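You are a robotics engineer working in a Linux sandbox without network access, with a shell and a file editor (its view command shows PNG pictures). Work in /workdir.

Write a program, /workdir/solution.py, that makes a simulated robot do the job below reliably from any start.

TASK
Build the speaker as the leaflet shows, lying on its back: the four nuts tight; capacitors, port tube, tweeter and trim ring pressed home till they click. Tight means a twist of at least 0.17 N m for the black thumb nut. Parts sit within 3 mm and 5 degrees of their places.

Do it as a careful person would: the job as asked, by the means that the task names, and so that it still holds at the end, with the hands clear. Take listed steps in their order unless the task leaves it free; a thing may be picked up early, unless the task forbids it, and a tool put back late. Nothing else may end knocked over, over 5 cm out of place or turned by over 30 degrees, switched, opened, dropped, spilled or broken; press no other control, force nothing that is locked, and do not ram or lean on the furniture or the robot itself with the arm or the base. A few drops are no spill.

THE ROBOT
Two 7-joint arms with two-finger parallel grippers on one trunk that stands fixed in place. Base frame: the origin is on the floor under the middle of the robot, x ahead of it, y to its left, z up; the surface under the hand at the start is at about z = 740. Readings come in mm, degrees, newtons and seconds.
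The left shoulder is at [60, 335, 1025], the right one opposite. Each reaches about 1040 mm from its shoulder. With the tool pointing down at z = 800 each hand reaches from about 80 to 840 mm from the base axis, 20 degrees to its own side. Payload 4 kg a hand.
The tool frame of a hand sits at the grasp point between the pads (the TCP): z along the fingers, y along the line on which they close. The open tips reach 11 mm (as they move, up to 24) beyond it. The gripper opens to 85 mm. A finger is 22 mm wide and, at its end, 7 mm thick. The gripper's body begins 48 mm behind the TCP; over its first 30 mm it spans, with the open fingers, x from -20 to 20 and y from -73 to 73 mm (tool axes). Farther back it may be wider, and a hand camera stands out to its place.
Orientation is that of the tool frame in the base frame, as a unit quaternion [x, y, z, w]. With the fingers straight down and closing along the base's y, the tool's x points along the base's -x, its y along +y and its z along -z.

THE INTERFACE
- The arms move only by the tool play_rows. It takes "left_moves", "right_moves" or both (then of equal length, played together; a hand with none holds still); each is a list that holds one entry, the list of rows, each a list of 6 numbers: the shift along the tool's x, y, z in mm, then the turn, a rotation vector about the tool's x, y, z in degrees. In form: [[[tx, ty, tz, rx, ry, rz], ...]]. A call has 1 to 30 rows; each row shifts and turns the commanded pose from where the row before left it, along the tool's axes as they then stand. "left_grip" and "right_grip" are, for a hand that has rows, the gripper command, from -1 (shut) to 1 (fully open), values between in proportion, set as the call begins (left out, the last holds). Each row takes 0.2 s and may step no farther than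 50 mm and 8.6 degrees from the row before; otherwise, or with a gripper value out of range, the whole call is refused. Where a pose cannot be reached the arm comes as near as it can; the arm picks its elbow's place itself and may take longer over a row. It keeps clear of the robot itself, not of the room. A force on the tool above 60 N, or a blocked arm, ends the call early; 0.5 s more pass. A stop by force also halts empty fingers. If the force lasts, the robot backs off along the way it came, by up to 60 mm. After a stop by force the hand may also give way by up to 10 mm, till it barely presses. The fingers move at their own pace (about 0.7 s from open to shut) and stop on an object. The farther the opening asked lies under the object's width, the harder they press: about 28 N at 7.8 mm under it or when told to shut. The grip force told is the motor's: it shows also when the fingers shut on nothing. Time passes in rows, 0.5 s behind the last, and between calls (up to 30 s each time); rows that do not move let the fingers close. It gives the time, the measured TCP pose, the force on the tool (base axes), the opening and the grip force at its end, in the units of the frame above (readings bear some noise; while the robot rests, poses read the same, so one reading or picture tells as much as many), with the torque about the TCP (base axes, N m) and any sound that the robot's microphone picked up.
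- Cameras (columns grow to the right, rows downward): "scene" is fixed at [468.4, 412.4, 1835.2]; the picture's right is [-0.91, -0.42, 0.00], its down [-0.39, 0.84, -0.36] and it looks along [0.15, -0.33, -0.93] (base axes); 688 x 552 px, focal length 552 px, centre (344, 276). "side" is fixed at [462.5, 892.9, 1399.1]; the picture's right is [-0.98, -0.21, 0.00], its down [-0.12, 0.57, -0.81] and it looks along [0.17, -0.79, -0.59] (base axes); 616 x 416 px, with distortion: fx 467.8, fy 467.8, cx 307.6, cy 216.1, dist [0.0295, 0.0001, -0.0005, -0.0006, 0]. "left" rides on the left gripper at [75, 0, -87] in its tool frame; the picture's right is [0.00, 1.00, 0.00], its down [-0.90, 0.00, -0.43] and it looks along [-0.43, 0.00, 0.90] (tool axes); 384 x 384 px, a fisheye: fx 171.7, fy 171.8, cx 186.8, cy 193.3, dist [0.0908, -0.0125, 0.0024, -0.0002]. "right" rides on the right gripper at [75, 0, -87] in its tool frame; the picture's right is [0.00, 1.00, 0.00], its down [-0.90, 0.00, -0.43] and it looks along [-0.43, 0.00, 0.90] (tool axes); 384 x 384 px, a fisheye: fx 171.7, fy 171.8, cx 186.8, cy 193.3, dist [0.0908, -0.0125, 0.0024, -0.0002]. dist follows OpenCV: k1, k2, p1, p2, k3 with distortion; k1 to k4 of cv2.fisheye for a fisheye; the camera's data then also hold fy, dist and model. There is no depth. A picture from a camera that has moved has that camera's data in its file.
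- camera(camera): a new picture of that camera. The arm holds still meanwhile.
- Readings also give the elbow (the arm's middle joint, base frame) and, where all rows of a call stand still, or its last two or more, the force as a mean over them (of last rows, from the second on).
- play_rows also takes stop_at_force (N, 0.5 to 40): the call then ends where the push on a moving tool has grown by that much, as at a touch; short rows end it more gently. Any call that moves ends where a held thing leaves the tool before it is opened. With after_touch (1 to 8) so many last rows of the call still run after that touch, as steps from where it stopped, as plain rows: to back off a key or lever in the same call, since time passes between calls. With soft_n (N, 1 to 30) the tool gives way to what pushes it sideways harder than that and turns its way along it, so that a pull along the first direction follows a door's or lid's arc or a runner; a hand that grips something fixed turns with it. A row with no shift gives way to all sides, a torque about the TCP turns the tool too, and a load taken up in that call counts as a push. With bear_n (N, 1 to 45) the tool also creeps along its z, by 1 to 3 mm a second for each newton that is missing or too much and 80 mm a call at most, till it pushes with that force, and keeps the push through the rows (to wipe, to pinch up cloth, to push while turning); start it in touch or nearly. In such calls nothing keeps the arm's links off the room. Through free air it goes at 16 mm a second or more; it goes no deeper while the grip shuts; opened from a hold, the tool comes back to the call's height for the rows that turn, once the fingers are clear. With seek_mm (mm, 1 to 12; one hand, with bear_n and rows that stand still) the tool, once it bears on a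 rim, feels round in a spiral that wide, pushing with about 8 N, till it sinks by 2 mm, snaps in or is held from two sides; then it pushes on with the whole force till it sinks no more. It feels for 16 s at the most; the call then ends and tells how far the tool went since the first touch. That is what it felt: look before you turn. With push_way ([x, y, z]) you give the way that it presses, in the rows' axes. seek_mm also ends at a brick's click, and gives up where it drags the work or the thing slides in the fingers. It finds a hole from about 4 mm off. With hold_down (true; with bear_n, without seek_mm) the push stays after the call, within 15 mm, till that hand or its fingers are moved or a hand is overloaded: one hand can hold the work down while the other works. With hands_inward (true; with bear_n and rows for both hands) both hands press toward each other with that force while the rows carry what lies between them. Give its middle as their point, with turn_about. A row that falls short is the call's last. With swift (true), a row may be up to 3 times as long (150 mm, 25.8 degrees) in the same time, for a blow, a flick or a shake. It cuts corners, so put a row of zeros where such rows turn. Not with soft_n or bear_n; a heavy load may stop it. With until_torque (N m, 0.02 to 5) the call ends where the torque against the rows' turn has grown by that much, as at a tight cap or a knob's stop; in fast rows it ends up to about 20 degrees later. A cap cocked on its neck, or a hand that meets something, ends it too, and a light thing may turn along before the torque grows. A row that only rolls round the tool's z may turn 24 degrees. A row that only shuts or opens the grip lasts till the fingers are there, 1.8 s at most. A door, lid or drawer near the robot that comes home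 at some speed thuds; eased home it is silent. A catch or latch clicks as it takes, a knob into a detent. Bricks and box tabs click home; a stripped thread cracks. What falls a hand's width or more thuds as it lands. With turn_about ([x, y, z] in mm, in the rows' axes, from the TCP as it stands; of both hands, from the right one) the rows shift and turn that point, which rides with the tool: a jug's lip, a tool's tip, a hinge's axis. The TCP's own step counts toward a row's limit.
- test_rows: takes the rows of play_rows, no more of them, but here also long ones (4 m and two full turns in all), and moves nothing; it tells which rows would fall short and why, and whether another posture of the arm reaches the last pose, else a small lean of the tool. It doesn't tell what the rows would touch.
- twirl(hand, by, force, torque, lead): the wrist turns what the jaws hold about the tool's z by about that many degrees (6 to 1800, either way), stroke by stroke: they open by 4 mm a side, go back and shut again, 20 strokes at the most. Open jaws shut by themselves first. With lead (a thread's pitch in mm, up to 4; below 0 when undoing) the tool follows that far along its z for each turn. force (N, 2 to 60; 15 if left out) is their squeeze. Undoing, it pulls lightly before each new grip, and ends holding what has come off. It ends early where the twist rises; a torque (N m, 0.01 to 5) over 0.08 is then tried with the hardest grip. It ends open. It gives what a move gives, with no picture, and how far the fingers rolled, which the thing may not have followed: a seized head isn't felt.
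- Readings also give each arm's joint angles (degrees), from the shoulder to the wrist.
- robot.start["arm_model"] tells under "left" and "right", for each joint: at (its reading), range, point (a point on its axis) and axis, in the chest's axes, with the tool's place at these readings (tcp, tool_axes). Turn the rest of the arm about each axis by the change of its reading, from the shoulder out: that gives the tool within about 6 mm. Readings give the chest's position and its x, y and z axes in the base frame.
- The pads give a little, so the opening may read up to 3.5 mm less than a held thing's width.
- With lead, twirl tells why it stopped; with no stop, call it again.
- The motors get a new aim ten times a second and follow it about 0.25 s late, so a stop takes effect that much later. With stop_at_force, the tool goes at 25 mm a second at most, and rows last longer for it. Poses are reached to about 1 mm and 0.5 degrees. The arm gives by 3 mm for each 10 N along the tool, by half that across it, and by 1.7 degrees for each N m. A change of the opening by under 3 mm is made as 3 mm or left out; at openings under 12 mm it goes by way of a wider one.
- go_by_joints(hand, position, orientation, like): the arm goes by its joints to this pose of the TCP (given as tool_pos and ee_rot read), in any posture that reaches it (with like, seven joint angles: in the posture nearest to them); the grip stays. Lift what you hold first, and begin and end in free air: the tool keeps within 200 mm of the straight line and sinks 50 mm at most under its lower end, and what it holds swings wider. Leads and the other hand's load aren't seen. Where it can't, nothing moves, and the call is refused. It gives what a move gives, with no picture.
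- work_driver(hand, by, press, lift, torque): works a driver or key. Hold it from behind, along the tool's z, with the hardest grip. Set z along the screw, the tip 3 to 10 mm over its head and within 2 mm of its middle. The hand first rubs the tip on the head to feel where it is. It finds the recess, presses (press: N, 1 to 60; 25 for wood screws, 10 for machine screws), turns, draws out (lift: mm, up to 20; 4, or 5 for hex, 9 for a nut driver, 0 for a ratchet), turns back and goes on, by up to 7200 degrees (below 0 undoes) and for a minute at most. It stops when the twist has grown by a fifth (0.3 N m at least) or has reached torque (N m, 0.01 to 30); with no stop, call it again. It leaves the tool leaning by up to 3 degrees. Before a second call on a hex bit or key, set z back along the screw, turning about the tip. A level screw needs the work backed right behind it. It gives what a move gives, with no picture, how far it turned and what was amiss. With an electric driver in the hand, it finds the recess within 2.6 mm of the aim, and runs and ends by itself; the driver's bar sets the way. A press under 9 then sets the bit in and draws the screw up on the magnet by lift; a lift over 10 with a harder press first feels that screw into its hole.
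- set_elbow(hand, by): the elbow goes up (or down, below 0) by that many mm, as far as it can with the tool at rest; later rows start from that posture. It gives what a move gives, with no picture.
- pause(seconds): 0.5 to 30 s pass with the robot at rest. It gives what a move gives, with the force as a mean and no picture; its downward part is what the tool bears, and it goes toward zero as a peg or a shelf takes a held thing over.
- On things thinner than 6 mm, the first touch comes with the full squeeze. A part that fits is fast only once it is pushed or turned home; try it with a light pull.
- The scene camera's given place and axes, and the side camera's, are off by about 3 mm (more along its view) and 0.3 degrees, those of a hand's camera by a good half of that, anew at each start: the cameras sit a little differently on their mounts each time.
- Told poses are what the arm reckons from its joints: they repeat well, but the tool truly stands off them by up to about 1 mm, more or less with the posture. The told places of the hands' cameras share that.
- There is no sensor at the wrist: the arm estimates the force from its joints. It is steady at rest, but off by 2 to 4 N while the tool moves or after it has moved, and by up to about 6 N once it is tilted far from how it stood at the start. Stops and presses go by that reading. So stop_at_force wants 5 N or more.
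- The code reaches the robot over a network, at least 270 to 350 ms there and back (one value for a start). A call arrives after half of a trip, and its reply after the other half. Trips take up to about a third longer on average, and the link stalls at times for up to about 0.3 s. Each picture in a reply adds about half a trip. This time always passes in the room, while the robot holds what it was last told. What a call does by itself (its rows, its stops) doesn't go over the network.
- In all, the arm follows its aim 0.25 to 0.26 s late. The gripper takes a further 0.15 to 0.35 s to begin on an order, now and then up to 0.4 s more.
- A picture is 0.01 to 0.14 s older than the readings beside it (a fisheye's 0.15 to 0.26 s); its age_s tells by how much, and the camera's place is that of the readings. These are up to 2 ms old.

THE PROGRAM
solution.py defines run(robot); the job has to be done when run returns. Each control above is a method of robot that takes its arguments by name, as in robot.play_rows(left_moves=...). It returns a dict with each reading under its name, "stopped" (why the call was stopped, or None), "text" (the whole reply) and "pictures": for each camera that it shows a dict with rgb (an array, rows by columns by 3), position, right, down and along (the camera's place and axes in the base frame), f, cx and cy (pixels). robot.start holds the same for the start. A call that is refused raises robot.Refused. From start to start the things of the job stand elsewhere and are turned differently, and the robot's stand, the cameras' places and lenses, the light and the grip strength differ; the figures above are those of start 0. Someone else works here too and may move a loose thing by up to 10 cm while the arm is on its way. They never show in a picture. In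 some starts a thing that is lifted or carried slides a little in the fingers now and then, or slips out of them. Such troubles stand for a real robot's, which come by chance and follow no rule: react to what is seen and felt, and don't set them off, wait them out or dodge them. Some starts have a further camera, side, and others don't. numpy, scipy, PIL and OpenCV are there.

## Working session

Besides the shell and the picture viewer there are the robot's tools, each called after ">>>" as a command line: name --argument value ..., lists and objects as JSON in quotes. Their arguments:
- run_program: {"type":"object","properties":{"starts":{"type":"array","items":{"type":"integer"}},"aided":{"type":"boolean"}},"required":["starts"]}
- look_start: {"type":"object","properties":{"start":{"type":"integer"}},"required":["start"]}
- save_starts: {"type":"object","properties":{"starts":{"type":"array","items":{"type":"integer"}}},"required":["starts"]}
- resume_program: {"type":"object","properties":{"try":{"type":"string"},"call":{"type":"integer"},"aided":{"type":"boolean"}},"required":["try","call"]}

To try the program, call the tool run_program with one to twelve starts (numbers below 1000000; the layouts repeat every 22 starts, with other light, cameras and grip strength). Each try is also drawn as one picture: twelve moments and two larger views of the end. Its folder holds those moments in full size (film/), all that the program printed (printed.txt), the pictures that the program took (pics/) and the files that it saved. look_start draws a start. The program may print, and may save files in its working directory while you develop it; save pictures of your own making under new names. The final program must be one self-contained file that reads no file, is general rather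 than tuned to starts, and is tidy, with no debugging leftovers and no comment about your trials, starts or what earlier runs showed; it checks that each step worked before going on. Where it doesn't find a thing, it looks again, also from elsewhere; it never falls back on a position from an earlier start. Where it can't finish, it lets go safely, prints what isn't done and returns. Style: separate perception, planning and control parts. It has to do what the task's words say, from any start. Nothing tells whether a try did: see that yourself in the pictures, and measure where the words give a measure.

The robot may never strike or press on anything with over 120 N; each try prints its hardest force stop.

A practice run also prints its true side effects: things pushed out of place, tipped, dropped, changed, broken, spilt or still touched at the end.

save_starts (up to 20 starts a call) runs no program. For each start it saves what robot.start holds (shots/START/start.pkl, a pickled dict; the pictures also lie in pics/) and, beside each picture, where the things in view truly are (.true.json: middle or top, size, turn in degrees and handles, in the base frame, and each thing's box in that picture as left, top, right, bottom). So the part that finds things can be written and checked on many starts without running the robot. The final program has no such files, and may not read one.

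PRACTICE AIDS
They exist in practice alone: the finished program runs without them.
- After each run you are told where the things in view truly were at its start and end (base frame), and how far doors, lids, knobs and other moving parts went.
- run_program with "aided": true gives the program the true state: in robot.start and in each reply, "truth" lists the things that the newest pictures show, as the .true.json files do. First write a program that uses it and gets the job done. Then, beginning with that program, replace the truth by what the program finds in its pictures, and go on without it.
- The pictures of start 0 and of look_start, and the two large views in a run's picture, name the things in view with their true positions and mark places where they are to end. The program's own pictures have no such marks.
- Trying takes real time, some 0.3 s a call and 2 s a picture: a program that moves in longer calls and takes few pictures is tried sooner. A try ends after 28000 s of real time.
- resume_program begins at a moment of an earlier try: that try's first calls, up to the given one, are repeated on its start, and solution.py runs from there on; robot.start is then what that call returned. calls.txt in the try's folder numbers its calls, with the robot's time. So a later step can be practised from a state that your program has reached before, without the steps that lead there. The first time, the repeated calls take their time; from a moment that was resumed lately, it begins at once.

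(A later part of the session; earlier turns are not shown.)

```bash
cd /workdir; cat src/3_planning.py
```

```text
# ======================================================================================
# Planning
# ======================================================================================

@dataclass(frozen=True)
class Hold:
    """How a part is handled."""
    point: tuple  # where the fingertips reach, in its frame
    headings: tuple  # the ways the hand may face there; None for any
    leans: tuple  # of the hand, in order of liking
    width: float  # openings: on the part,
    gape: float  # before taking it,
    release: float  # after letting go,
    stance: float  # and for pressing on it
    top: float  # the level that is pressed on
    waist: float  # the level at which it is pinched when it has toppled
    entry: float  # heights over its seat: where it first meets the work,
    drop: float = 0.0  # and where it is let go


LEANS = (10, 18, 26, 34, 42)
HOLDS = {
    'board': Hold((*POST, 3.5), (180, 150, 210), (0, 10, 20, 30), 8, 26, 18, 0, 20.3, 12, 14),
    'capacitor': Hold((0, 0, 10), None, (0, *LEANS), 16, 32, 24, 0, 24, 13, 8.3),
    'coil': Hold((0, 0, 2.5), None, (0, *LEANS), 31.5, 46, 37, 14, 16, 8, 19),
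    'pad': Hold((0, 0, 12), (0, 180), (6, 14, 22, 30), 19, 48, 36, 12, 23.3, 12.5, 8, 1),
    'brace': Hold((0, 0, 4), (90, 270), (10, 0, 20, 30), 12, 28, 22, 0, 30, 15, 35),
    'dowel': Hold((0, 0, 12), None, LEANS, 8, 22, 16, 0, 30, 17, 20, 9.5),
    'baffle': Hold((5.7, 0, 1.2), (90, 270), (0, 10, 20), 37, 50, 48, 12, 12, 6, 20),
    'nut': Hold((0, 0, 2.5), None, (0, 10, 20, 30), 23.5, 36, 32, 12, 14, 8, 8),
    'tweeter': Hold((0, 0, 15), None, LEANS, 51.4, 68, 60, 32, 32, 27.5, 23, 9.5),
    'port': Hold((0, 0, 33), None, LEANS, 39, 56, 48, 24, 54.5, 49.5, 45, 13.5),
    'woofer': Hold((0, 0, 43), None, LEANS, 22, 40, 34, 0, 67, 54, 44.5),
    'ring': Hold((0, -52.8, 1.5), None, (0, *LEANS), 15, 32, 22, 85, 12, 6, 4.5, 3),
}
FOAM_GIVE = 12
RING_CHORD = 13  # off its middle by this much, the open fingertips stand on the ring's ridge
CAMERA = np.array([75.0, 0.0, -87.0])
CAMERA_HOUSING = np.array(list(product(np.linspace(40, 100, 5), np.linspace(-35, 35, 6), (-76, -100, -125))))
WRIST = np.array([(*turn(z=angle)[:2, 0] * 48, z) for angle in range(0, 360, 20) for z in range(-150, -360, -15)])
BULK = np.array([(100, 0, -76), (-37, 0, -68), (-48, 0, -150)])  # the corners that come lowest when the hand leans


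def pointing(heading, lean=0.0):
    """The tool pointing down, its camera toward the heading and its fingers leaning that way."""
    return turn(z=heading) @ turn(x=180) @ turn(y=lean)


def heading_of(tool):
    return azimuth(tool[:3, 1]) + 90


@lru_cache(64)
def hand_points(opening):
    return np.vstack(hand_blocks(opening) + [CAMERA_HOUSING, WRIST])


def clearance(points, things):
    """The least distance of the points from the table and the things, up to 20 mm."""
    least = min(20.0, 4 * (points[:, 2].min() - TABLE))
    for thing in things:
        if least < 0:
            break
        near = points[length(points - thing.middle) < thing.shape.size + least]
        if len(near):
            least = min(least, thing.distance(near).min())
    return least


class Reach:
    """What one arm can reach."""

    def __init__(self, start, side):
        model = start['arm_model'][side]
        joints = np.array(model['point'])
        self.shoulder = start['chest position'] + joints[1] @ np.array(start['chest axes'])
        self.forearm = length(joints[5] - joints[3])
        self.span = length(joints[3] - joints[1]) + self.forearm
        self.hand = length(model['tcp'] - joints[5])

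    def to_wrist(self, tool):
        return apply(tool, [0, 0, -self.hand]) - self.shoulder

    def spare(self, tool):
        return self.span - length(self.to_wrist(tool))

    def roll(self, tool):
        """The heading of the hand from the line of the arm; the wrist cannot roll through 180."""
        return wrap(heading_of(tool) - azimuth(self.to_wrist(tool)))

    def bend(self, tool):
        """The angle between the forearm and the hand, with the elbow up."""
        away = self.to_wrist(tool)
        cosine = (away @ away + self.forearm ** 2 - (self.span - self.forearm) ** 2) / (2 * length(away) * self.forearm)
        return angle_between(apply(turn(*np.degrees(np.arccos(cosine)) * unit(np.cross(UP, away))), away), tool[:3, 2])

    def allows(self, tool, lift=0.0):
        return (8 < self.spare(tool) < self.span - 330 and self.spare(shift(z=lift) @ tool) > 4
                and abs(self.roll(tool)) < 152 and self.bend(tool) < 110)

    def drawn_in(self, tool, spare):
        """The pose, moved level toward the shoulder if need be to have that much reach to spare."""
        away = self.to_wrist(tool)
        excess = length(away[:2]) - np.sqrt(max((self.span - spare) ** 2 - away[2] ** 2, 0))
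        return shift(*-max(excess, 0) * unit(away[:2])) @ tool

    def between(self, start, end, shares):
        """Poses on the straight way between two, with the wrist rolling the way that it can."""
        ends = []
        for tool in (start, end):
            heading = azimuth(self.to_wrist(tool)) + self.roll(tool)
            ends.append(np.r_[tool[:3, 3], heading, turn_of(inv(pointing(heading)) @ tool)])
        blends = ends[0] + np.outer(shares, ends[1] - ends[0])
        return [shift(*b[:3]) @ pointing(b[3]) @ turn(*b[4:]) for b in blends]


def effort(poses, pace):
    """For each pose of a path, how many rows it takes to get there."""
    steps = [inv(a) @ b for a, b in zip(poses, poses[1:])]
    return np.cumsum([0] + [max(length(s[:3, 3]) / pace, length(turn_of(s)) / 8, 1e-6) for s in steps])


def straight_path(reach, start, end, pace):
    count = int(np.ceil(effort(reach.between(start, end, np.linspace(0, 1, 9)), pace)[-1]))
    return reach.between(start, end, np.arange(1, count + 1) / count)


def clear_path(reach, start, end, body, relief, headroom, floor, pace):
    """A path up, across and down on which the body (points in the tool frame) stays over the relief."""
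    shares = np.linspace(0, 1, 61)
    poses = reach.between(start, end, shares)
    need = []
    for pose in poses:
        points = apply(pose, body)
        need.append(pose[2, 3] + (np.maximum(relief.under(points) + headroom, floor) - points[:, 2]).max())
    run = length((end - start)[:2, 3]) + length(turn_of(inv(start) @ end))
    need = np.maximum(need, min(start[2, 3], end[2, 3]))
    need = np.minimum(np.maximum.accumulate(np.maximum(need, start[2, 3])),
                      np.maximum.accumulate(np.maximum(need, end[2, 3])[::-1])[::-1])
    need[0], need[-1] = max(need[0], start[2, 3]), max(need[-1], end[2, 3])
    heights = (need - np.maximum(run * abs(shares[:, None] - shares) - 10, 0)).max(1)

    def lifted(at):
        return [reach.drawn_in(shift(z=z - pose[2, 3]) @ pose, 2)
                for pose, z in zip(reach.between(start, end, at), np.interp(at, shares, heights))]

    rows = effort(lifted(shares), pace)
    across = lifted(np.interp(np.linspace(0, rows[-1], int(np.ceil(rows[-1])) + 1), rows, shares))
    up = straight_path(reach, start, across[0], 0.7 * pace) if across[0][2, 3] > start[2, 3] + 0.01 else []
    down = straight_path(reach, across[-1], end, 0.7 * pace) if across[-1][2, 3] > end[2, 3] + 0.01 else []
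    return up + across[1:] + across[-1:] * bool(down) + down


def grasps(part):
    """Ways to hold an upright part: the tool's pose in its frame, and how little that way is liked."""
    hold = HOLDS[part.kind]
    for (rank, lean), heading in product(enumerate(hold.leans), hold.headings or range(0, 360, 15)):
        corner = shift(z=11 * np.sin(np.radians(lean)))
        at = shift(*hold.point) @ turn(z=heading) if hold.headings else turn(z=heading) @ shift(*hold.point)
        yield corner @ at @ pointing(0, lean) @ shift(z=-fingertip(hold.width)), rank


def pinches(part, rest):
    """Ways to pinch a toppled part that let the hand lay it down in one of its rests, the best liked first.

    Each is: how little it is liked, the hold, the tool's pose in the part's frame, and the twin of the rest it ends in."""
    hold, shape, found = HOLDS[part.kind], part.shape, []
    lying, resting = shift(z=-part.points[:, 2].min()) @ part.pose, shape.resting(shape.rests[rest])
    across = shift(z=hold.waist) @ turn(z=hold.headings[0] if hold.headings else 0)
    endwise = replace(hold, width=shape.height - FOAM_GIVE * (part.kind == 'pad'), gape=shape.height + 14, release=shape.height + 8)
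    ways = [(hold, twin @ across) for twin in shape.twins]
    if shape.repeats or rest == part.rest:
        ways += [(endwise, shift(z=shape.height / 2) @ turn(x=90 * s)) for s in SIGNS]
    for hold, line in ways:
        slant = abs((lying @ line)[2, 1])
        if slant > 0.55:
            continue
        if rest == part.rest:
            twins = [max(shape.twins, key=lambda t: (resting @ t)[2, :3] @ lying[2, :3])]
        else:
            level = (t for t in shape.twins if abs((resting @ t @ line)[2, 1]) < 0.01)
            twins = {tuple((resting @ t)[2].round(2)): t for t in level}.values()
        tips = [(11 * s, (hold.gape / 2 + 7) * t, fingertip(hold.width)) for s in SIGNS for t in SIGNS]
        for twin, angle in product(twins, range(0, 360, 10)):
            frames = [pose @ line @ turn(y=angle) for pose in (lying, resting @ twin)]
            flatness = 1 + max(frame[2, 2] for frame in frames)
            for aside, depth in product(range(-8, 9, 2), (2, 4, 7, 11)) if flatness < 0.7 else ():
                offset = shift(aside, 0, depth - fingertip(hold.width))
                if all(apply(f @ offset, tips)[:, 2].min() > 0.3 and apply(f @ offset, BULK)[:, 2].min() > 10 for f in frames):
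                    rank = 10 / min(depth, 11 - abs(aside)) + 8 * slant + 4 * flatness
                    found.append((rank, hold, line @ turn(y=angle) @ offset, twin))
    return sorted(found, key=lambda pinch: pinch[0])


def spins(pose, count=24):
    """The pose turned all round the upright line through its origin."""
    return [twisted(pose, np.array([0, 0, 0, 0, 0, 360 * k / count]), pose[:3, 3]) for k in range(count)]


@dataclass
class Move:
    """An arm takes a part with a grasp (the tool in the part's frame) and brings it to a goal."""
    arm: object
    hold: Hold
    grasp: np.ndarray
    goal: np.ndarray


class Planner:
    """Chooses arms and poses for what stands on the bench."""

    def __init__(self, arms, bench):
        self.arms, self.bench = arms, bench
        self.table = None
        self.whim = 0.0  # the roll of the wrist that is liked best; it is varied after a setback

    def mark_table(self):
        """The table surely reaches as far as the kit is spread on it."""
        self.table = cv2.convexHull(np.vstack([t.points[:, :2] for t in self.bench.things]).astype(np.float32))

    def awkwardness(self, arm, tool, points, things, lift, roll=0.0):
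        """A cost for having the hand (its points) at a pose; infinite where it cannot be."""
        if not arm.reach.allows(tool, lift):
            return np.inf
        room = clearance(apply(tool, points), things)
        if room < 0:
            return np.inf
        return 12 / (room + 1.5) + abs(arm.reach.roll(tool) - roll - self.whim) / 90 + max(0, 25 - arm.reach.spare(tool)) / 12

    def easiest(self, arms, tools, opening, things, lift, roll=0.0):
        """The cost, arm and pose of the least awkward of these poses."""
        points = hand_points(opening)
        return min(((self.awkwardness(arm, tool, points, things, lift, roll) + arm.parked / 2, arm, tool)
                    for arm, tool in product(arms, tools)), key=lambda option: option[0])

    def path(self, arm, goal, opening):
        body = np.vstack([hand_points(round(arm.opening)), hand_points(opening)])
        relief = Relief(self.bench.without(arm.load), 14)
        if not arm.load:
            return clear_path(arm.reach, arm.aim, goal, body, relief, 20, TABLE + 80, 46)
        body = np.vstack([body, apply(arm.load.local, arm.load.shape.points)])
        return clear_path(arm.reach, arm.aim, goal, body, relief, 20, TABLE + 45, 36)

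    def viewpoint(self, eye, arms):
        """An arm and a pose that bring its camera to this place, or as near it as can be, looking down."""
        tools = [shift(*eye) @ pointing(heading, 20) @ shift(*-CAMERA) for heading in range(0, 360, 30)]
        arm, tool = min(product(arms, tools), key=lambda o: (
            abs(o[0].reach.roll(o[1])) + 90 * o[0].parked + 2 * max(0, 20 - o[0].reach.spare(o[1]))))
        return arm, arm.reach.drawn_in(tool, 15)

    def raised(self, tool, opening, gap=12):
        """The pose, lifted if need be so that the hand is that far over all that stands under it."""
        hand = apply(tool, hand_points(opening))
        return shift(z=max((Relief(self.bench.things, 4).under(hand) + gap - hand[:, 2]).max(), 0)) @ tool

    def approach(self, arm, goal):
        """A short path to a pose nearby and lower down: straight if there is room, else across and then down."""
        paths = [straight_path(arm.reach, arm.aim, goal, pace) for pace in (8, 30)]
        hand = np.vstack([apply(pose, hand_points(round(arm.opening))) for pose in paths[0]])
        if clearance(hand, self.bench.things) > 3:
            return paths[1]
        corner = shift(z=arm.aim[2, 3] - goal[2, 3]) @ goal
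        return straight_path(arm.reach, arm.aim, corner, 30) + [corner] + straight_path(arm.reach, corner, goal, 20)

    def circle(self, arm, spot, height):
        """Poses over a spot that show it from four sides."""
        headings = azimuth(spot - arm.reach.shoulder) + arm.outward * np.array([120, 40, -40, -120])
        tools = (arm.reach.drawn_in(shift(*spot[:2], height) @ pointing(heading), 25) for heading in headings)
        return [arm.reach.drawn_in(self.raised(tool, 85, 25), 10) for tool in tools]

    def placing(self, arm, part, hold, grasp, goals, drop=0.0):
        """The cost and the goal of the easiest way to set down a part that is held with this grasp."""
        cost, _, tool = self.easiest([arm], [shift(z=drop) @ goal @ grasp for goal in goals], hold.release,
                                     self.bench.without(part), max(TABLE + 120 - goals[0][2, 3], 30), 60 * (part.kind == 'nut'))
        return cost, shift(z=-drop) @ tool @ inv(grasp)

    def can_place(self, arm, goal, most, drop=0.0):
        """Whether the hand can make up for how its load has swung in the fingers, by so many degrees at most."""
        part, move = arm.load, arm.move
        swing = length(turn_of(part.local @ move.grasp))
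        return swing < 3 or swing < most and self.placing(arm, part, move.hold, inv(part.local), [goal], drop)[0] < np.inf

    def move(self, part, goals, drop=0.0, square=False):
        """The easiest move of an upright part to one of the goals, or None. A square grasp has the tool along its axis."""
        hold, others = HOLDS[part.kind], self.bench.without(part)
        points = np.vstack([hand_points(hold.width), hand_points(hold.gape)])
        least, best, placings = np.inf, None, {}
        for (grasp, rank), arm in product(grasps(part), self.arms):
            if rank >= least or (square and grasp[2, 2] > -0.999):
                continue
            cost = rank + self.awkwardness(arm, part.pose @ grasp, points, others, 70)
            if cost >= least:
                continue
            key = arm, (grasp if hold.headings else grasp[2]).round(2).tobytes()
            if key not in placings:
                extra, goal = self.placing(arm, part, hold, grasp, goals, drop)
                placings[key] = extra, goal @ grasp
            if cost + placings[key][0] < least:
                least, best = cost + placings[key][0], Move(arm, hold, grasp, placings[key][1] @ inv(grasp))
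        return best

    def seating(self, part, seat):
        """A move that takes the part straight to its seat, or None."""
        if part.kind == 'pad':  # It goes in tilted, so that the gripper's linkage clears the wall beside it.
            cabinet = self.bench.first('cabinet').pose
            side = np.sign(apply(inv(cabinet), seat[:3, 3])[1])
            seat = twisted(seat, np.r_[0, 0, 2, 8 * side * cabinet[:3, 0]], seat[:3, 3])
        goals = [seat @ spin for spin in spins(np.eye(4), part.shape.repeats or 24)]
        return self.move(part, goals, HOLDS[part.kind].drop, square=part.kind == 'nut')

    def free_spots(self, part, toward, wish):
        """Places on the table with room for the part; first those on its way that have the wished room to spare."""
        grid, others = table_grid(WORK_AREA, 25, TABLE).reshape(-1, 3), self.bench.without(part)
        grid = grid[Relief(others, 0).under(grid) < TABLE + 1]
        room = np.min([length(grid[:, None, :2] - t.points[:, :2]).min(1) for t in others], axis=0) - part.shape.size
        inland = np.array([cv2.pointPolygonTest(self.table, tuple(spot[:2]), True) for spot in grid])
        cost = length(grid - part.middle) + length(grid - toward) + 8 * np.maximum(wish - room, 0)
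        return [grid[k] for k in np.argsort(cost) if room[k] > 8 and inland[k] > 35]

    def relay(self, part, seat):
        """A move to a place on the table from which the part can go straight to its seat, or None."""
        start = part.local
        for spot in self.free_spots(part, seat[:3, 3], 35)[:40]:
            goals = []
            for goal in spins(shift(*spot), 6 if part.shape.repeats else 1):
                part.pose = goal
                if self.seating(part, seat):
                    goals += [goal] if part.shape.repeats else spins(goal)
            part.local = start
            move = goals and self.move(part, goals)
            if move:
                return move
        return None

    def takings(self, part, options):
        """Those of the pinches that an arm can make, each as its cost, the arm and the pinch."""
        others = self.bench.without(part)
        for pinch, arm in product(options, self.arms):
            rank, hold, grasp, _ = pinch
            cost = rank + self.awkwardness(arm, part.pose @ grasp, hand_points(hold.gape), others, 90)
            if cost < np.inf and clearance(apply(part.pose @ grasp, hand_points(hold.gape)), [part]) > 0:
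                yield cost, arm, pinch

    def handy_poses(self, part, rest):
        """Poses on the table in one of the part's rests from which it can be brought nearer to upright."""
        spots, start, resting = [], part.local, part.shape.resting(part.shape.rests[rest])
        for spot in self.free_spots(part, self.bench.work.middle, 70):
            if len(spots) < 8 and all(length(spot - other) > 70 for other in spots):
                spots.append(spot)
        poses = [spun @ resting for spot in spots for spun in spins(shift(*spot), 12)]
        if not rest:
            return poses
        part.pose, handy = resting, []
        onward = pinches(part, rest - 1)
        for pose in poses:
            part.pose = pose
            if any(self.takings(part, onward[::len(onward) // 40 + 1])):
                handy.append(pose)
        part.local = start
        return handy

    def righting(self, part):
        """A move that brings a toppled part nearer to upright, or else lays it down more handily, or None."""
        for rest in range(max(part.rest - 1, 0), part.rest + 1):
            least, best, poses = np.inf, None, self.handy_poses(part, rest)
            for cost, arm, (rank, hold, grasp, twin) in islice(self.takings(part, pinches(part, rest)), 150 * bool(poses)):
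                if rank + 2 > least:
                    break
                if cost < least:
                    extra, goal = self.placing(arm, part, hold, grasp, [pose @ twin for pose in poses])
                    if cost + extra < least:
                        least, best = cost + extra, Move(arm, hold, grasp, goal)
            if best:
                return best
        return None

    def press(self, part, attempt):
        """An arm and a pose whose fingertips rest on the part; further attempts face other ways."""
        hold = HOLDS[part.kind]
        ring = part.kind == 'ring'
        spot = apply(part.pose, [*((0, 0) if ring else hold.point[:2]), hold.top])
        tools = [shift(*spot) @ pointing(heading, lean) @ shift(RING_CHORD * ring * (-1) ** attempt + 11 * bool(lean), 0, -fingertip(hold.stance))
                 for lean in (0, 8, 16) for heading in range(0, 360, 15)]
        for count in (24, 48, 72):
            cost, arm, tool = self.easiest(self.arms, tools[:count], hold.stance, self.bench.without(part),
                                           max(TABLE + 120 - spot[2], 30), (0, 90, -60, 45)[attempt % 4])
            if cost < np.inf:
                return arm, tool
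        return None

    def pull(self):
        """The least shift of the speaker that lets an upright hand reach every stud, or None."""
        cabinet = self.bench.first('cabinet')
        around = [t for t in self.bench.without(cabinet) if t not in self.bench.fitted]
        for offset in sorted(product(range(-120, 41, 4), range(-100, 101, 4)), key=length):
            pose = shift(*offset) @ cabinet.pose
            spare = min(max(arm.reach.spare(pose @ shift(*at, 150) @ pointing(0)) for arm in self.arms) for at in STUDS)
            if offset == (0, 0) and spare > 7:
                return None
            if spare > 12 and clearance(apply(shift(z=5) @ pose, cabinet.shape.points), around) > 6:
                return shift(*offset)
        return None
```

```bash
cd /workdir; cat src/2_perception.py
```

```text
# ======================================================================================
# Perception
# ======================================================================================

PAINTS = {'table': (190, 158, 110), 'wood': (190, 153, 104), 'brown': (128, 94, 74), 'grey': (168, 168, 159),
          'green': (44, 100, 61), 'black': (57, 54, 50), 'foam': (100, 99, 97), 'yellow': (175, 138, 42),
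          'orange': (205, 115, 52), 'copper': (140, 80, 48), 'white': (235, 230, 206), 'metal': (185, 180, 160),
          'shadow': (35, 30, 28)}
SIDE_TONE = np.array([-0.55, 0.15, 0.3])
LOOK_ALIKES = (('black', 'foam', 'shadow'), ('wood', 'table'))
PAINT_INDEX = {name: k for k, name in enumerate(PAINTS)}
OPPONENTS = np.array([[1 / 3, 1 / 3, 1 / 3], [2, -2, 0], [0.9, 0.9, -1.8]], np.float32)
DARK_LEVEL = 15
FAINT_STEP = 0.14
FEW_EDGES = 15
CONTACT_SHADOW = 0.3
SEEN, PLAIN, FOUND = 0.36, 0.5, 0.78
WORK_AREA = ((480, 990), (-560, 620))
SEARCH_AREA = ((480, 1060), (-690, 750))


def tone(rgb):
    """Log brightness, redness and yellowness; light and colour cast only add a constant to them."""
    return np.log(np.asarray(rgb, np.float32) + DARK_LEVEL) @ OPPONENTS.T


TONES = tone(list(PAINTS.values()))


def sample(image, pixels, how=cv2.INTER_LINEAR):
    pixels = np.asarray(pixels, np.float32)
    if pixels.ndim == 2:
        return sample(image, pixels[None], how)[0]
    return cv2.remap(image, pixels[..., 0], pixels[..., 1], how)


class View:
    """A picture from a hand's fisheye camera."""

    def __init__(self, picture, tool, opening, mount):
        self.rgb = np.asarray(picture['rgb'], np.float32)
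        self.focal = np.array([picture['f'], picture['fy']])
        self.centre = np.array([picture['cx'], picture['cy']])
        self.bend = np.r_[picture['dist'][::-1], 1]
        self.told = np.eye(4)
        self.told[:3] = np.transpose([picture[key] for key in ('right', 'down', 'along', 'position')])
        self.tool, self.opening = tool, opening
        self.tones = tone(cv2.GaussianBlur(self.rgb, (0, 0), 0.7))
        self.steps = [cv2.Sobel(self.tones, -1, *order, scale=0.4) for order in ((1, 0), (0, 1))]
        self.odds = None
        self.set_mount(mount)

    def set_mount(self, mount):
        """Takes the camera's offset from its told place, and masks out the hand and the lens's rim."""
        self.pose = self.told @ mount
        self.eye = self.pose[:3, 3]
        free = np.zeros(self.rgb.shape[:2], np.uint8)
        cv2.circle(free, tuple(int(c) for c in self.centre), int(1.2 * self.focal[0]), 1, -1)
        for points in hand_blocks(self.opening):
            cv2.fillConvexPoly(free, cv2.convexHull(self.project(apply(self.tool, points)).round().astype(np.int32)), 0)
        self.free = cv2.erode(free, np.ones((5, 5)), borderValue=0).astype(np.float32)

    def project(self, points):
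        local = (points - self.eye) @ self.pose[:3, :3]
        radius = np.hypot(local[..., 0], local[..., 1]) + 1e-9
        angle = np.minimum(np.arctan2(radius, local[..., 2]), 1.8)
        return local[..., :2] * (angle * np.polyval(self.bend, angle ** 2) / radius)[..., None] * self.focal + self.centre

    def likeness(self, paint):
        """For each pixel, how much it looks like the paint, judged against the table's own colour."""
        if self.odds is None:
            pixels = self.project(table_grid(WORK_AREA, 12, TABLE))
            seen = sample(self.tones, pixels)[sample(self.free, pixels) > 0.9]
            table = np.median(seen, axis=0)
            for _ in range(3):
                table = np.average(seen, axis=0, weights=np.exp(-20 * length(seen - table) ** 2) + 1e-9)
            off = (self.tones - table + TONES[0])[:, :, None] - TONES
            self.odds = sum(weight * (1 + length((off - shade * SIDE_TONE) / (0.6, 0.35, 0.4)) ** 2) ** -4
                            for shade, weight in ((0, 1), (1, 0.5)))
        alike = next((group for group in LOOK_ALIKES if paint in group), (paint,))
        return (self.odds[..., [PAINT_INDEX[p] for p in alike]].sum(-1) / self.odds.sum(-1)).astype(np.float32)


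def table_grid(area, step, z):
    x, y = np.meshgrid(np.arange(*area[0], step), np.arange(*area[1], step), indexing='ij')
    return np.stack([x, y, np.full(x.shape, z)], -1)


def cast(things, eye, rays):
    """What each ray meets first: its distance and the tone that it should have there."""
    depth = (TABLE - eye[2]) / np.minimum(rays[:, 2], -1e-3)
    tones = np.tile(TONES[0], (len(rays), 1))
    for thing in things:
        to_middle = thing.middle - eye
        near = np.flatnonzero(to_middle @ to_middle - (rays @ to_middle) ** 2 < thing.shape.size ** 2 + 1)
        if not len(near):
            continue
        back = inv(thing.pose)
        local_eye, local_rays, up = apply(back, eye), rays[near] @ back[:3, :3].T, back[:3, 2]
        for solid in thing.shape.solids:
            distance, face = solid.hit(local_eye, local_rays)
            first = distance < depth[near]
            distance, face = distance[first], face[first]
            lit = abs(up[[2, 0, 0, 1]][face]) * (face != 1)
            if solid.round:
                outward = unit((local_eye + distance[:, None] * local_rays[first])[:, :2] - solid.at)
                lit = np.where(face == 2, np.maximum(outward @ up[:2], 0), lit)
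            paints = np.where(face == 1, PAINT_INDEX[solid.bore or solid.paint], PAINT_INDEX[solid.paint])
            depth[near[first]] = distance
            tones[near[first]] = TONES[paints] + np.outer(1 - lit, SIDE_TONE) * (solid.paint != 'black')
    return depth, tones


class Relief:
    """How high things stand over each spot of the table, widened by a margin."""
    STEP = 4
    AREA = ((380, 1080), (-700, 760))

    def __init__(self, things, margin):
        grid = table_grid(self.AREA, self.STEP, TABLE)
        eye = np.array([700, 0, 1e5])
        rays = unit(grid - eye).reshape(-1, 3)
        tops = (eye[2] + cast(things, eye, rays)[0] * rays[:, 2]).reshape(grid.shape[:2])
        width = 2 * int(np.ceil(margin / self.STEP)) + 1
        self.tops = cv2.dilate(tops, cv2.getStructuringElement(cv2.MORPH_ELLIPSE, (width, width)))

    def under(self, points):
        cells = ((points[..., :2] - [a[0] for a in self.AREA]) / self.STEP).round().astype(int)
        cells = np.clip(cells, 0, np.array(self.tops.shape) - 1)
        return self.tops[cells[..., 0], cells[..., 1]]


class Outline:
    """The edges of a thing that a view should show, with the change of tone expected across each."""
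    PROBES = np.arange(-1.75, 1.8, 0.5)

    def __init__(self, thing, view, scene):
        pose, eye, self.view = thing.pose, view.eye, view
        scene = [thing] + [t for t in scene if t is not thing]
        edges = np.vstack([s.edges(apply(inv(pose), eye)) for s in thing.shape.solids if s.exact])
        points, along = apply(pose, edges[:, :3]), edges[:, 3:] @ pose[:3, :3].T
        shown = cast(scene, eye, unit(points - eye))[0] > length(points - eye) - 0.3
        shown &= sample(view.free, view.project(points)) > 0.9
        points, along = points[shown], along[shown]
        pixels, reach = view.project(points), length(points - eye)
        across = unit(np.cross(points - eye, along))
        extents = (view.project(points + 0.01 * along) - pixels) / 0.01
        normals = unit(extents)[:, ::-1] * (1, -1)
        gain = ((view.project(points + 0.05 * across) - pixels) * normals).sum(1, keepdims=True) / 0.05
        normals, gain = normals * np.sign(gain), abs(gain) + 1e-6
        probes = points + self.PROBES[:, None, None] * across / gain
        depth, tones = cast(scene, eye, unit(probes - eye).reshape(-1, 3))
        steps = np.diff(tones.reshape(probes.shape), axis=0)
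        places = self.PROBES[1:, None] - 0.25
        blend = np.exp(-0.5 * (places / 1.3) ** 2)
        contrast = (steps * blend[..., None]).sum(0)
        shares = np.maximum((steps * unit(contrast)).sum(-1), 0) * blend
        keep = (shares[len(shares) // 2] > np.maximum(0.05, 0.35 * shares.sum(0)))
        keep &= depth.reshape(probes.shape[:2])[2:-2].min(0) > 0.9 * reach
        pull = (shares * places).sum(0) / (shares.sum(0) + 1e-9)
        self.points, self.pixels = points[keep], (pixels + pull[:, None] * normals)[keep]
        self.normals, self.gain, self.contrast = normals[keep], (across * gain)[keep], unit(contrast)[keep]
        self.weights = np.minimum(length(extents) / 2, 1)[keep]
        self.doubt = np.interp(length(contrast), [0.2, 0.7, 1.1], [0.9, 0.4, 0.2])[keep]

    def __len__(self):
        return len(self.points)

    def strength(self, steps):
        """How much of the changes of tone (..., edge, 3) is of the expected sort."""
        return np.maximum((steps * self.contrast).sum(-1), self.doubt * length(steps))

    def support(self, pixels):
        """How well the picture bears out each edge (0 to 1) if it lies at these pixels."""
        right, down = (sample(step, pixels) for step in self.view.steps)
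        steps = right * self.normals[:, :1] + down * self.normals[:, 1:]
        return self.strength(steps) ** 2 / ((right ** 2 + down ** 2).sum(-1) + FAINT_STEP ** 2)

    def offsets(self, span):
        """For each edge, how many pixels along its normal the picture has it, and a weight for that."""
        along = np.arange(-span - 1.5, span + 1.51, 0.25)
        lines = sample(self.view.rgb, self.pixels + along[:, None, None] * self.normals, cv2.INTER_CUBIC)
        lines = cv2.sepFilter2D(lines, -1, np.ones(1), cv2.getGaussianKernel(13, 2.2))
        steps = 6 * (lines[2:] - lines[:-2]) / (lines.mean(0) + DARK_LEVEL) @ OPPONENTS.T
        strength, along = self.strength(steps), along[2:-2]
        before, here, after = strength[:-2], strength[1:-1], strength[2:]
        merit = ((here >= before) & (here > after)) * np.sqrt(here) * np.exp(-0.7 * (along[:, None] / span) ** 2)
        best = merit.argmax(0), np.arange(len(self))
        a, b, c = before[best], here[best], after[best]
        between = np.clip(0.5 * (a - c) / (a - 2 * b + c - 1e-9), -1, 1)
        clear = (merit[best] > 0) * b ** 2 / (b ** 2 + (2 * FAINT_STEP) ** 2)
        return along[best[0]] + 0.25 * between, self.weights * clear

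    def slopes(self, pivot):
        """Pixels that each edge moves along its normal per unit of a twist about the pivot."""
        return np.c_[self.gain, np.radians(np.cross(self.points - pivot, self.gain))]


def outlines(thing, views, scene):
    return [o for o in (Outline(thing, view, scene) for view in views) if len(o) >= 4]


def match(thing, views, scene):
    """How well the pictures show the thing at its pose, from 0 to 1."""
    seen = outlines(thing, views, scene)
    return sum(o.support(o.pixels) @ o.weights for o in seen) / (sum(o.weights.sum() for o in seen) + 1)


def exactness(thing, views, scene):
    """Like match, but it counts only edges that lie just where they should."""
    seen = outlines(thing, views, scene)
    borne = sum(weights @ np.exp(-offsets ** 2) for offsets, weights in (o.offsets(2) for o in seen))
    return borne / (sum(o.weights.sum() for o in seen) + FEW_EDGES)


def resemblance(thing, views, scene):
    """How well the thing accounts for what the pictures show beyond the rest of the scene: a correlation."""
    scores = []
    for view in views:
        sight = thing.middle - view.eye
        pixel = max(length(sight) / view.focal[0], thing.shape.size / 35)
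        steps = np.arange(-1, 1, 1 / (thing.shape.size / pixel + 6)) * (thing.shape.size + 6 * pixel)
        across = unit(np.cross(sight, view.pose[:3, 0]))
        points = thing.middle + steps[:, None, None] * across + steps[:, None] * unit(np.cross(sight, across))
        rays, pixels = unit(points - view.eye).reshape(-1, 3), view.project(points)
        (far, bare), (near, full) = cast(scene, view.eye, rays), cast(scene + [thing], view.eye, rays)
        full[:, 0] -= CONTACT_SHADOW * (near == far) * np.exp(-thing.distance(view.eye + far[:, None] * rays) / 3)
        bare, full = (cv2.GaussianBlur(tones.reshape(points.shape), (0, 0), 1) for tones in (bare, full))
        own = (near < far).reshape(points.shape[:2]).astype(np.uint8)
        patch = (cv2.dilate(own, np.ones((11, 11))) > 0) & (sample(view.free, pixels) > 0.9)
        if own[patch].sum() > 30:
            a, b = (d[patch] - d[patch].mean(0) for d in (full - bare, sample(view.tones, pixels) - bare))
            scores.append((unit(a.ravel()) @ unit(b.ravel()), own[patch].sum()))
    scores = np.reshape(scores, (-1, 2))
    return scores[:, 0] @ scores[:, 1] / (scores[:, 1].sum() + 30)


def sweep(thing, views, scene, twists, pivot):
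    """Moves the thing by that one of the twists which the pictures bear out best."""
    turns = Rotation.from_rotvec(twists[:, 3:], degrees=True).as_matrix()
    total = -1e-3 * length(twists)
    for outline in outlines(thing, views, scene):
        moved = (outline.points - pivot) @ turns.transpose(0, 2, 1) + pivot + twists[:, None, :3]
        pixels = outline.view.project(moved)
        total += (outline.support(pixels) * sample(outline.view.free, pixels)) @ outline.weights
    thing.pose = twisted(thing.pose, twists[total.argmax()], pivot)


def robust_step(slopes, offsets, weights, so_far, span):
    """A least-squares step that ignores stray edges; each unknown has a prior of unit spread."""
    step = np.zeros(len(so_far))
    for scale in np.geomspace(span, max(0.3, span / 6), 8):
        trust = 10 * weights / (1 + ((offsets - slopes @ step) / scale) ** 2) ** 2
        step = np.linalg.solve((slopes.T * trust) @ slopes + np.eye(len(step)), slopes.T @ (trust * offsets) - so_far)
    return step


def refine(thing, views, scene, freedom, pivot=None, spans=(2.5, 1.5, 1.2)):
    """Fits the pose to the pictures. The rows of freedom are the twists by which it may well be off."""
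    pivot = thing.middle if pivot is None else pivot
    start, amounts = thing.pose, np.zeros(len(freedom))
    for span in spans:
        seen = outlines(thing, views, scene)
        if not seen:
            break
        slopes = np.vstack([o.slopes(pivot) for o in seen]) @ freedom.T
        offsets, weights = np.hstack([o.offsets(span) for o in seen])
        amounts += robust_step(slopes, offsets, weights, amounts, span)
        thing.pose = twisted(start, amounts @ freedom, pivot)
    return match(thing, views, scene)


def leeway(flat, rise=0.0, tilt=0.0, spin=0.0):
    return np.diag([flat, flat, rise, tilt, tilt, spin])


def looks_round(thing):
    return thing.shape.repeats == 0 and abs(thing.pose[2, 2]) > 0.98


def track(thing, views, scene, within, rise=0.0, tilt=0.0):
    """Finds a thing that lies within so many mm of its pose; gives the match."""
    steps = np.linspace(-within, within, 2 * int(min(within, 8)) + 1)
    swing = 0 if looks_round(thing) else np.degrees(within / max(thing.shape.radius, 30))
    spins = np.linspace(-swing, swing, 7 if swing else 1)
    sweep(thing, views, scene, np.array([(x, y, 0, 0, 0, a) for x, y, a in product(steps, steps, spins)]), thing.middle)
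    return refine(thing, views, scene, leeway(3, rise, tilt, swing))


def settle_way_round(thing, views, scene):
    """Turns a nearly symmetrical thing end for end if the pictures show it better so."""
    fits = []
    for pose in (thing.pose, thing.pose @ turn(z=180)):
        thing.pose = pose
        fits.append((track(thing, views, scene, 2), thing.pose))
    thing.pose = max(fits, key=lambda fit: fit[0])[1]


def calibrate_mount(cabinet, views, scene):
    """The offset of a camera from its told place, from pictures of the cabinet at several rolls of the hand."""
    spread, freedom = np.array([2, 2, 2.5, 0.2, 0.2, 0.2]), leeway(5, spin=3)
    start, pivot, amounts = cabinet.pose, cabinet.middle, np.zeros(12)
    for span in (9, 7, 5, 3, 2, 1.5, 1.2):
        seen = outlines(cabinet, views, scene)
        of_mount = np.vstack([-o.slopes(o.view.eye) @ np.kron(np.eye(2), o.view.pose[:3, :3]) for o in seen])
        slopes = np.c_[of_mount * spread, np.vstack([o.slopes(pivot) for o in seen]) @ freedom.T]
        amounts += robust_step(slopes, *np.hstack([o.offsets(span) for o in seen]), amounts, span)
        cabinet.pose = twisted(start, amounts[6:] @ freedom, pivot)
        mount = twisted(np.eye(4), amounts[:6] * spread, np.zeros(3))
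        for view in views:
            view.set_mount(mount)
    return mount


def grain(image, floor):
    """Edges as complex numbers: twice their direction as the angle, their clearness as the size."""
    x, y = (cv2.Sobel(image, -1, *order, scale=0.4).reshape(*image.shape[:2], -1) for order in ((0, 1), (1, 0)))
    return ((x + 1j * y) ** 2).sum(-1) / ((x * x + y * y).sum(-1) + floor ** 2)


def top_view(paint, grid, views, scene):
    """How much the points of a grid look like the paint, and the edges there, over all views that show them."""
    colour, edges, cover = 0, 0, 0.3
    for view in views:
        pixels, sights = view.project(grid), grid[1::3, 1::3] - view.eye
        depth = cast(scene, view.eye, unit(sights).reshape(-1, 3))[0].reshape(sights.shape[:2])
        shown = cv2.resize((depth > length(sights) - 1).astype(np.float32), grid.shape[1::-1])
        weight = cv2.erode(sample(view.free, pixels), np.ones((3, 3))) * shown * unit(view.eye - grid)[..., 2] ** 2
        likeness = sample(view.likeness(paint), pixels)
        plain = cv2.erode(likeness, np.ones((3, 3))) if paint == 'wood' else 1
        colour = colour + weight * likeness
        edges = edges + weight * plain * grain(sample(view.tones, pixels), FAINT_STEP)
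        cover = cover + weight
    return colour / cover, edges / cover


def propose(shape, rest, views, scene, area, ground):
    """Likely poses, best first, of a shape that rests in a given way on the ground (a height for each point)."""
    upright = abs(rest[2, 2]) > 0.9
    level = apply(rest, [0, 0, shape.level if upright else shape.height / 2])[2]
    step = float(np.clip(shape.size / 25, 1.5, 4))
    grid = table_grid(area, step, 0.0)
    grid[..., 2] = ground(grid) + level
    half = int(shape.size / step) + 5
    padded = [fft.next_fast_len(n + 2 * half) for n in grid.shape[:2]]

    def spectrum(image):
        return fft.fft2(image.astype(np.complex64), padded)

    colour, edges = map(spectrum, top_view(shape.paint, grid, views, scene))
    patch = table_grid([(-half * step, (half + 0.5) * step)] * 2, step, level)
    sweep_to = 1 if upright and not shape.repeats else 360 / max(shape.repeats, 1)
    best, spin = np.full(grid.shape[:2], -1.0, np.float32), np.zeros(grid.shape[:2])
    for angle in np.arange(0, sweep_to, np.degrees(2 * step / shape.size)):
        local = apply(inv(turn(z=angle) @ rest), patch)
        inside = np.any([s.distance(local) < 0 for s in shape.solids if s.paint == shape.paint], 0).astype(np.float32)
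        around = (cv2.dilate(inside, np.ones((7, 7))) - inside) * (shape.paint != 'wood')
        rim = grain(cv2.GaussianBlur(inside, (0, 0), 0.6), 2.0)
        answer = edges * spectrum(rim / abs(rim).sum()).conj()
        answer += colour * spectrum(inside / inside.sum() - around / max(around.sum(), 1)).conj()
        score = np.roll(fft.ifft2(answer).real, (half, half), (0, 1))[:len(best), :best.shape[1]]
        spin[score > best], best = angle, np.maximum(best, score)
    peaks = np.argwhere(best >= cv2.dilate(best, np.ones((7, 7))))
    peaks = peaks[np.argsort(-best[tuple(peaks.T)])[:60]]
    return [(best[i, j], shift(*grid[i, j] - level * UP) @ turn(z=spin[i, j]) @ rest) for i, j in peaks]


def detect(kind, views, scene, count, ground, area=WORK_AREA, attitude=np.eye(4)):
    """The likeliest things of a kind that are not in the scene yet, as (merit, thing), best first."""
    shape, found = SHAPES[kind], []
    for score, pose in propose(shape, shape.resting(attitude), views, scene, area, ground):
        thing = Thing(kind, pose)
        if all(thing.overlap(other) < (9 if other.kind == 'pad' else 3) for other in scene + [t for _, t in found]):
            found.append((track(thing, views, scene, 3) + score / 2, thing))
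        if len(found) == count + 3:
            break
    return sorted(found, key=lambda f: -f[0])[:count]


def around(spot, within):
    return [(centre - within, centre + within) for centre in spot[:2]]


def search(kind, views, scene, area, grounds):
    """Where a thing may lie in any of its rests, on the table or on something, as (merit, thing), best first."""
    found = [(merit + resemblance(thing, views, scene), thing) for rest, ground in product(SHAPES[kind].rests, grounds)
             for merit, thing in detect(kind, views, scene, 3, ground, area, rest)]
    return sorted(found, key=lambda f: -f[0])


def guesses(thing, views, scene):
    """The few places where a lost thing most likely is, as things, best first."""
    grounds = lambda _: TABLE, Relief(scene, min(0.6 * thing.shape.size, 20)).under
    found, kept = search(thing.kind, views, scene, SEARCH_AREA, grounds), []
    for hunch in (Thing(thing.kind, pose) for pose in thing.haunts):
        found.append((1.5 * track(hunch, views, scene, 3) + resemblance(hunch, views, scene), hunch))
    for merit, guess in sorted(found, key=lambda f: length(f[1].middle - thing.middle) / 800 - f[0]):
        if all(length((guess.middle - other.middle)[:2]) > guess.shape.size for other in kept):
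            kept.append(guess)
            if len(kept) < 4: print('  guess', round(merit, 2), guess.middle.round(), round(guess.tilt))  # DEV
    return kept[:3]


def propped(thing, views, scene):
    """The thing at the pose that fits best if it need not lie level, but may lean on something."""
    leaning, dice = Thing(thing.kind, thing.pose), np.random.default_rng(0)
    tilt = min(25, 600 / thing.shape.size)
    twists = dice.normal(size=(3000, 6)) * (3, 3, 0, tilt, tilt, 3)
    turns = Rotation.from_rotvec(twists[:, 3:], degrees=True).as_matrix()
    points = thing.points - thing.middle
    twists[:, 2] = points[:, 2].min() - (turns[:, 2] @ points.T).min(1) + np.maximum(dice.normal(0, 6, len(twists)), 0)
    for share in (0.4, 0.2, 0):
        sweep(leaning, views, scene, twists, leaning.middle)
        refine(leaning, views, scene, leeway(3, 3, 5, 5), spans=(4, 2.5, 1.5))
        twists = np.vstack([np.zeros(6), share * dice.normal(size=(600, 6)) * (4, 4, 6, tilt, tilt, 6)])
    return leaning


def examine(guess, haunts, views, scene):
    """How a thing lies near a guessed place, by close views from all sides: (merit, thing)."""
    def rated(thing):
        return exactness(thing, views, scene) + resemblance(thing, views, scene) / 2, thing

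    foot = guess.points[:, 2].min()
    area = around(guess.middle, guess.shape.size + 25)
    things = [guess] + [thing for _, thing in search(guess.kind, views, scene, area, (lambda _: TABLE, lambda _: foot))[:6]]
    things += [Thing(t.kind, twisted(t.pose, np.array([0, 0, 0, 0, 0, 180]), t.middle)) for t in things if not looks_round(t)]
    things += [Thing(guess.kind, pose) for pose in haunts if length((pose - guess.pose)[:2, 3]) < 40]
    for thing in things:
        track(thing, views, scene, 4)
    level = sorted(map(rated, things), key=lambda f: -f[0])
    each_rest = {thing.rest: thing for _, thing in level[::-1]}
    leaning = max((rated(propped(thing, views, scene)) for thing in each_rest.values()), key=lambda f: f[0])
    print('  examine', *['%.2f %s t%d |' % (m, t.middle.round(), t.tilt) for m, t in [level[0], *map(rated, each_rest.values()), leaning]])  # DEV
    return leaning if leaning[0] > level[0][0] + 0.07 else level[0]


def track_load(part, view, scene, tool, opening):
    """Finds how a held part sits in the fingers, where it may have slid or swung; gives the match."""
    x, y, z, none = *tool[:3, :3].T, np.zeros(3)
    pivot = apply(tool, [0, 0, fingertip(opening) - 6])
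    freedom = np.array([np.r_[0.4 * x, none], np.r_[0.3 * y, none], np.r_[0.6 * UP, none],
                        np.r_[none, 0.7 * y], np.r_[none, 0.5 * x], np.r_[none, UP * bool(part.shape.repeats)]])
    before = part.pose
    steady = refine(part, [view], scene, freedom, pivot)
    print('  load', part.kind, round(steady, 2), (part.pose - before)[:3, 3].round(1), round(sum(o.weights.sum() for o in outlines(part, [view], scene))))  # DEV
    if steady < SEEN:
        part.pose = before
    if sum(o.weights.sum() for o in outlines(part, [view], scene)) < FEW_EDGES:
        return steady
    kept, part.pose = part.pose, before
    slips = product(range(-4, 15), range(-9, 10), np.arange(-35, 35.1, 2.5))
    sweep(part, [view], scene, np.array([np.r_[out * x + down * z, swing * y] for down, out, swing in slips]), pivot)
    slid = refine(part, [view], scene, 2 * freedom, pivot)
    if slid < max(steady + 0.12, PLAIN):
        part.pose = kept
    else: print('  slid', part.kind, round(steady, 2), round(slid, 2), (part.pose - before)[:3, 3].round(1), turn_of(part.pose @ inv(before)).round(1))  # DEV
    return max(steady, slid)


class Bench:
    """The things on the table, as far as they have been found."""

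    def __init__(self):
        self.things, self.fitted = [], []

    def first(self, kind):
        return next(t for t in self.things if t.kind == kind)

    def without(self, *things):
        return [t for t in self.things if t not in things]

    @property
    def work(self):
        """The part of the speaker that shows best from above."""
        cabinet = self.first('cabinet')
        return next((t for t in self.things if t.kind == 'baffle' and t.host is cabinet), cabinet)

    def move_work(self, pose):
        """Puts the whole speaker so that its topmost part has this pose."""
        cabinet = self.first('cabinet')
        cabinet.pose = pose @ inv(self.work.pose) @ cabinet.pose

    def track_work(self, view):
        """Updates the speaker's pose; False if the picture does not show it near there."""
        work, cabinet = self.work, self.first('cabinet')
        cabinet.pose = shift(*cabinet.pose[:2, 3], TABLE) @ turn(z=azimuth(cabinet.pose[:, 0]))
        before = work.pose
        seen = track(work, [view], self.things, 6, 0.6, 0.1) > SEEN
        found, work.pose = work.pose, before
        if seen:
            self.move_work(found)
        return seen

    def take_stock(self, views):
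        """Adds the parts of the kit that the views show; gives the kinds that are still missing."""
        missing = []
        for kind, count in KIT:
            count -= sum(t.kind == kind for t in self.things)
            if not count:
                continue
            foot = TABLE + STAND_HEIGHT * (kind == 'baffle')
            found = [t for merit, t in detect(kind, views, self.things, count, lambda _: foot) if merit > FOUND]
            self.things += found
            missing += [kind] * (count - len(found))
            if found and kind == 'baffle':
                self.things.append(Thing('stand', found[0].pose @ shift(z=-STAND_HEIGHT)))
            if found and kind == 'holder':
                self.things += [Thing('dowel', shift(*place), found[0]) for place in HOLDER_PLACES]
        return missing
```

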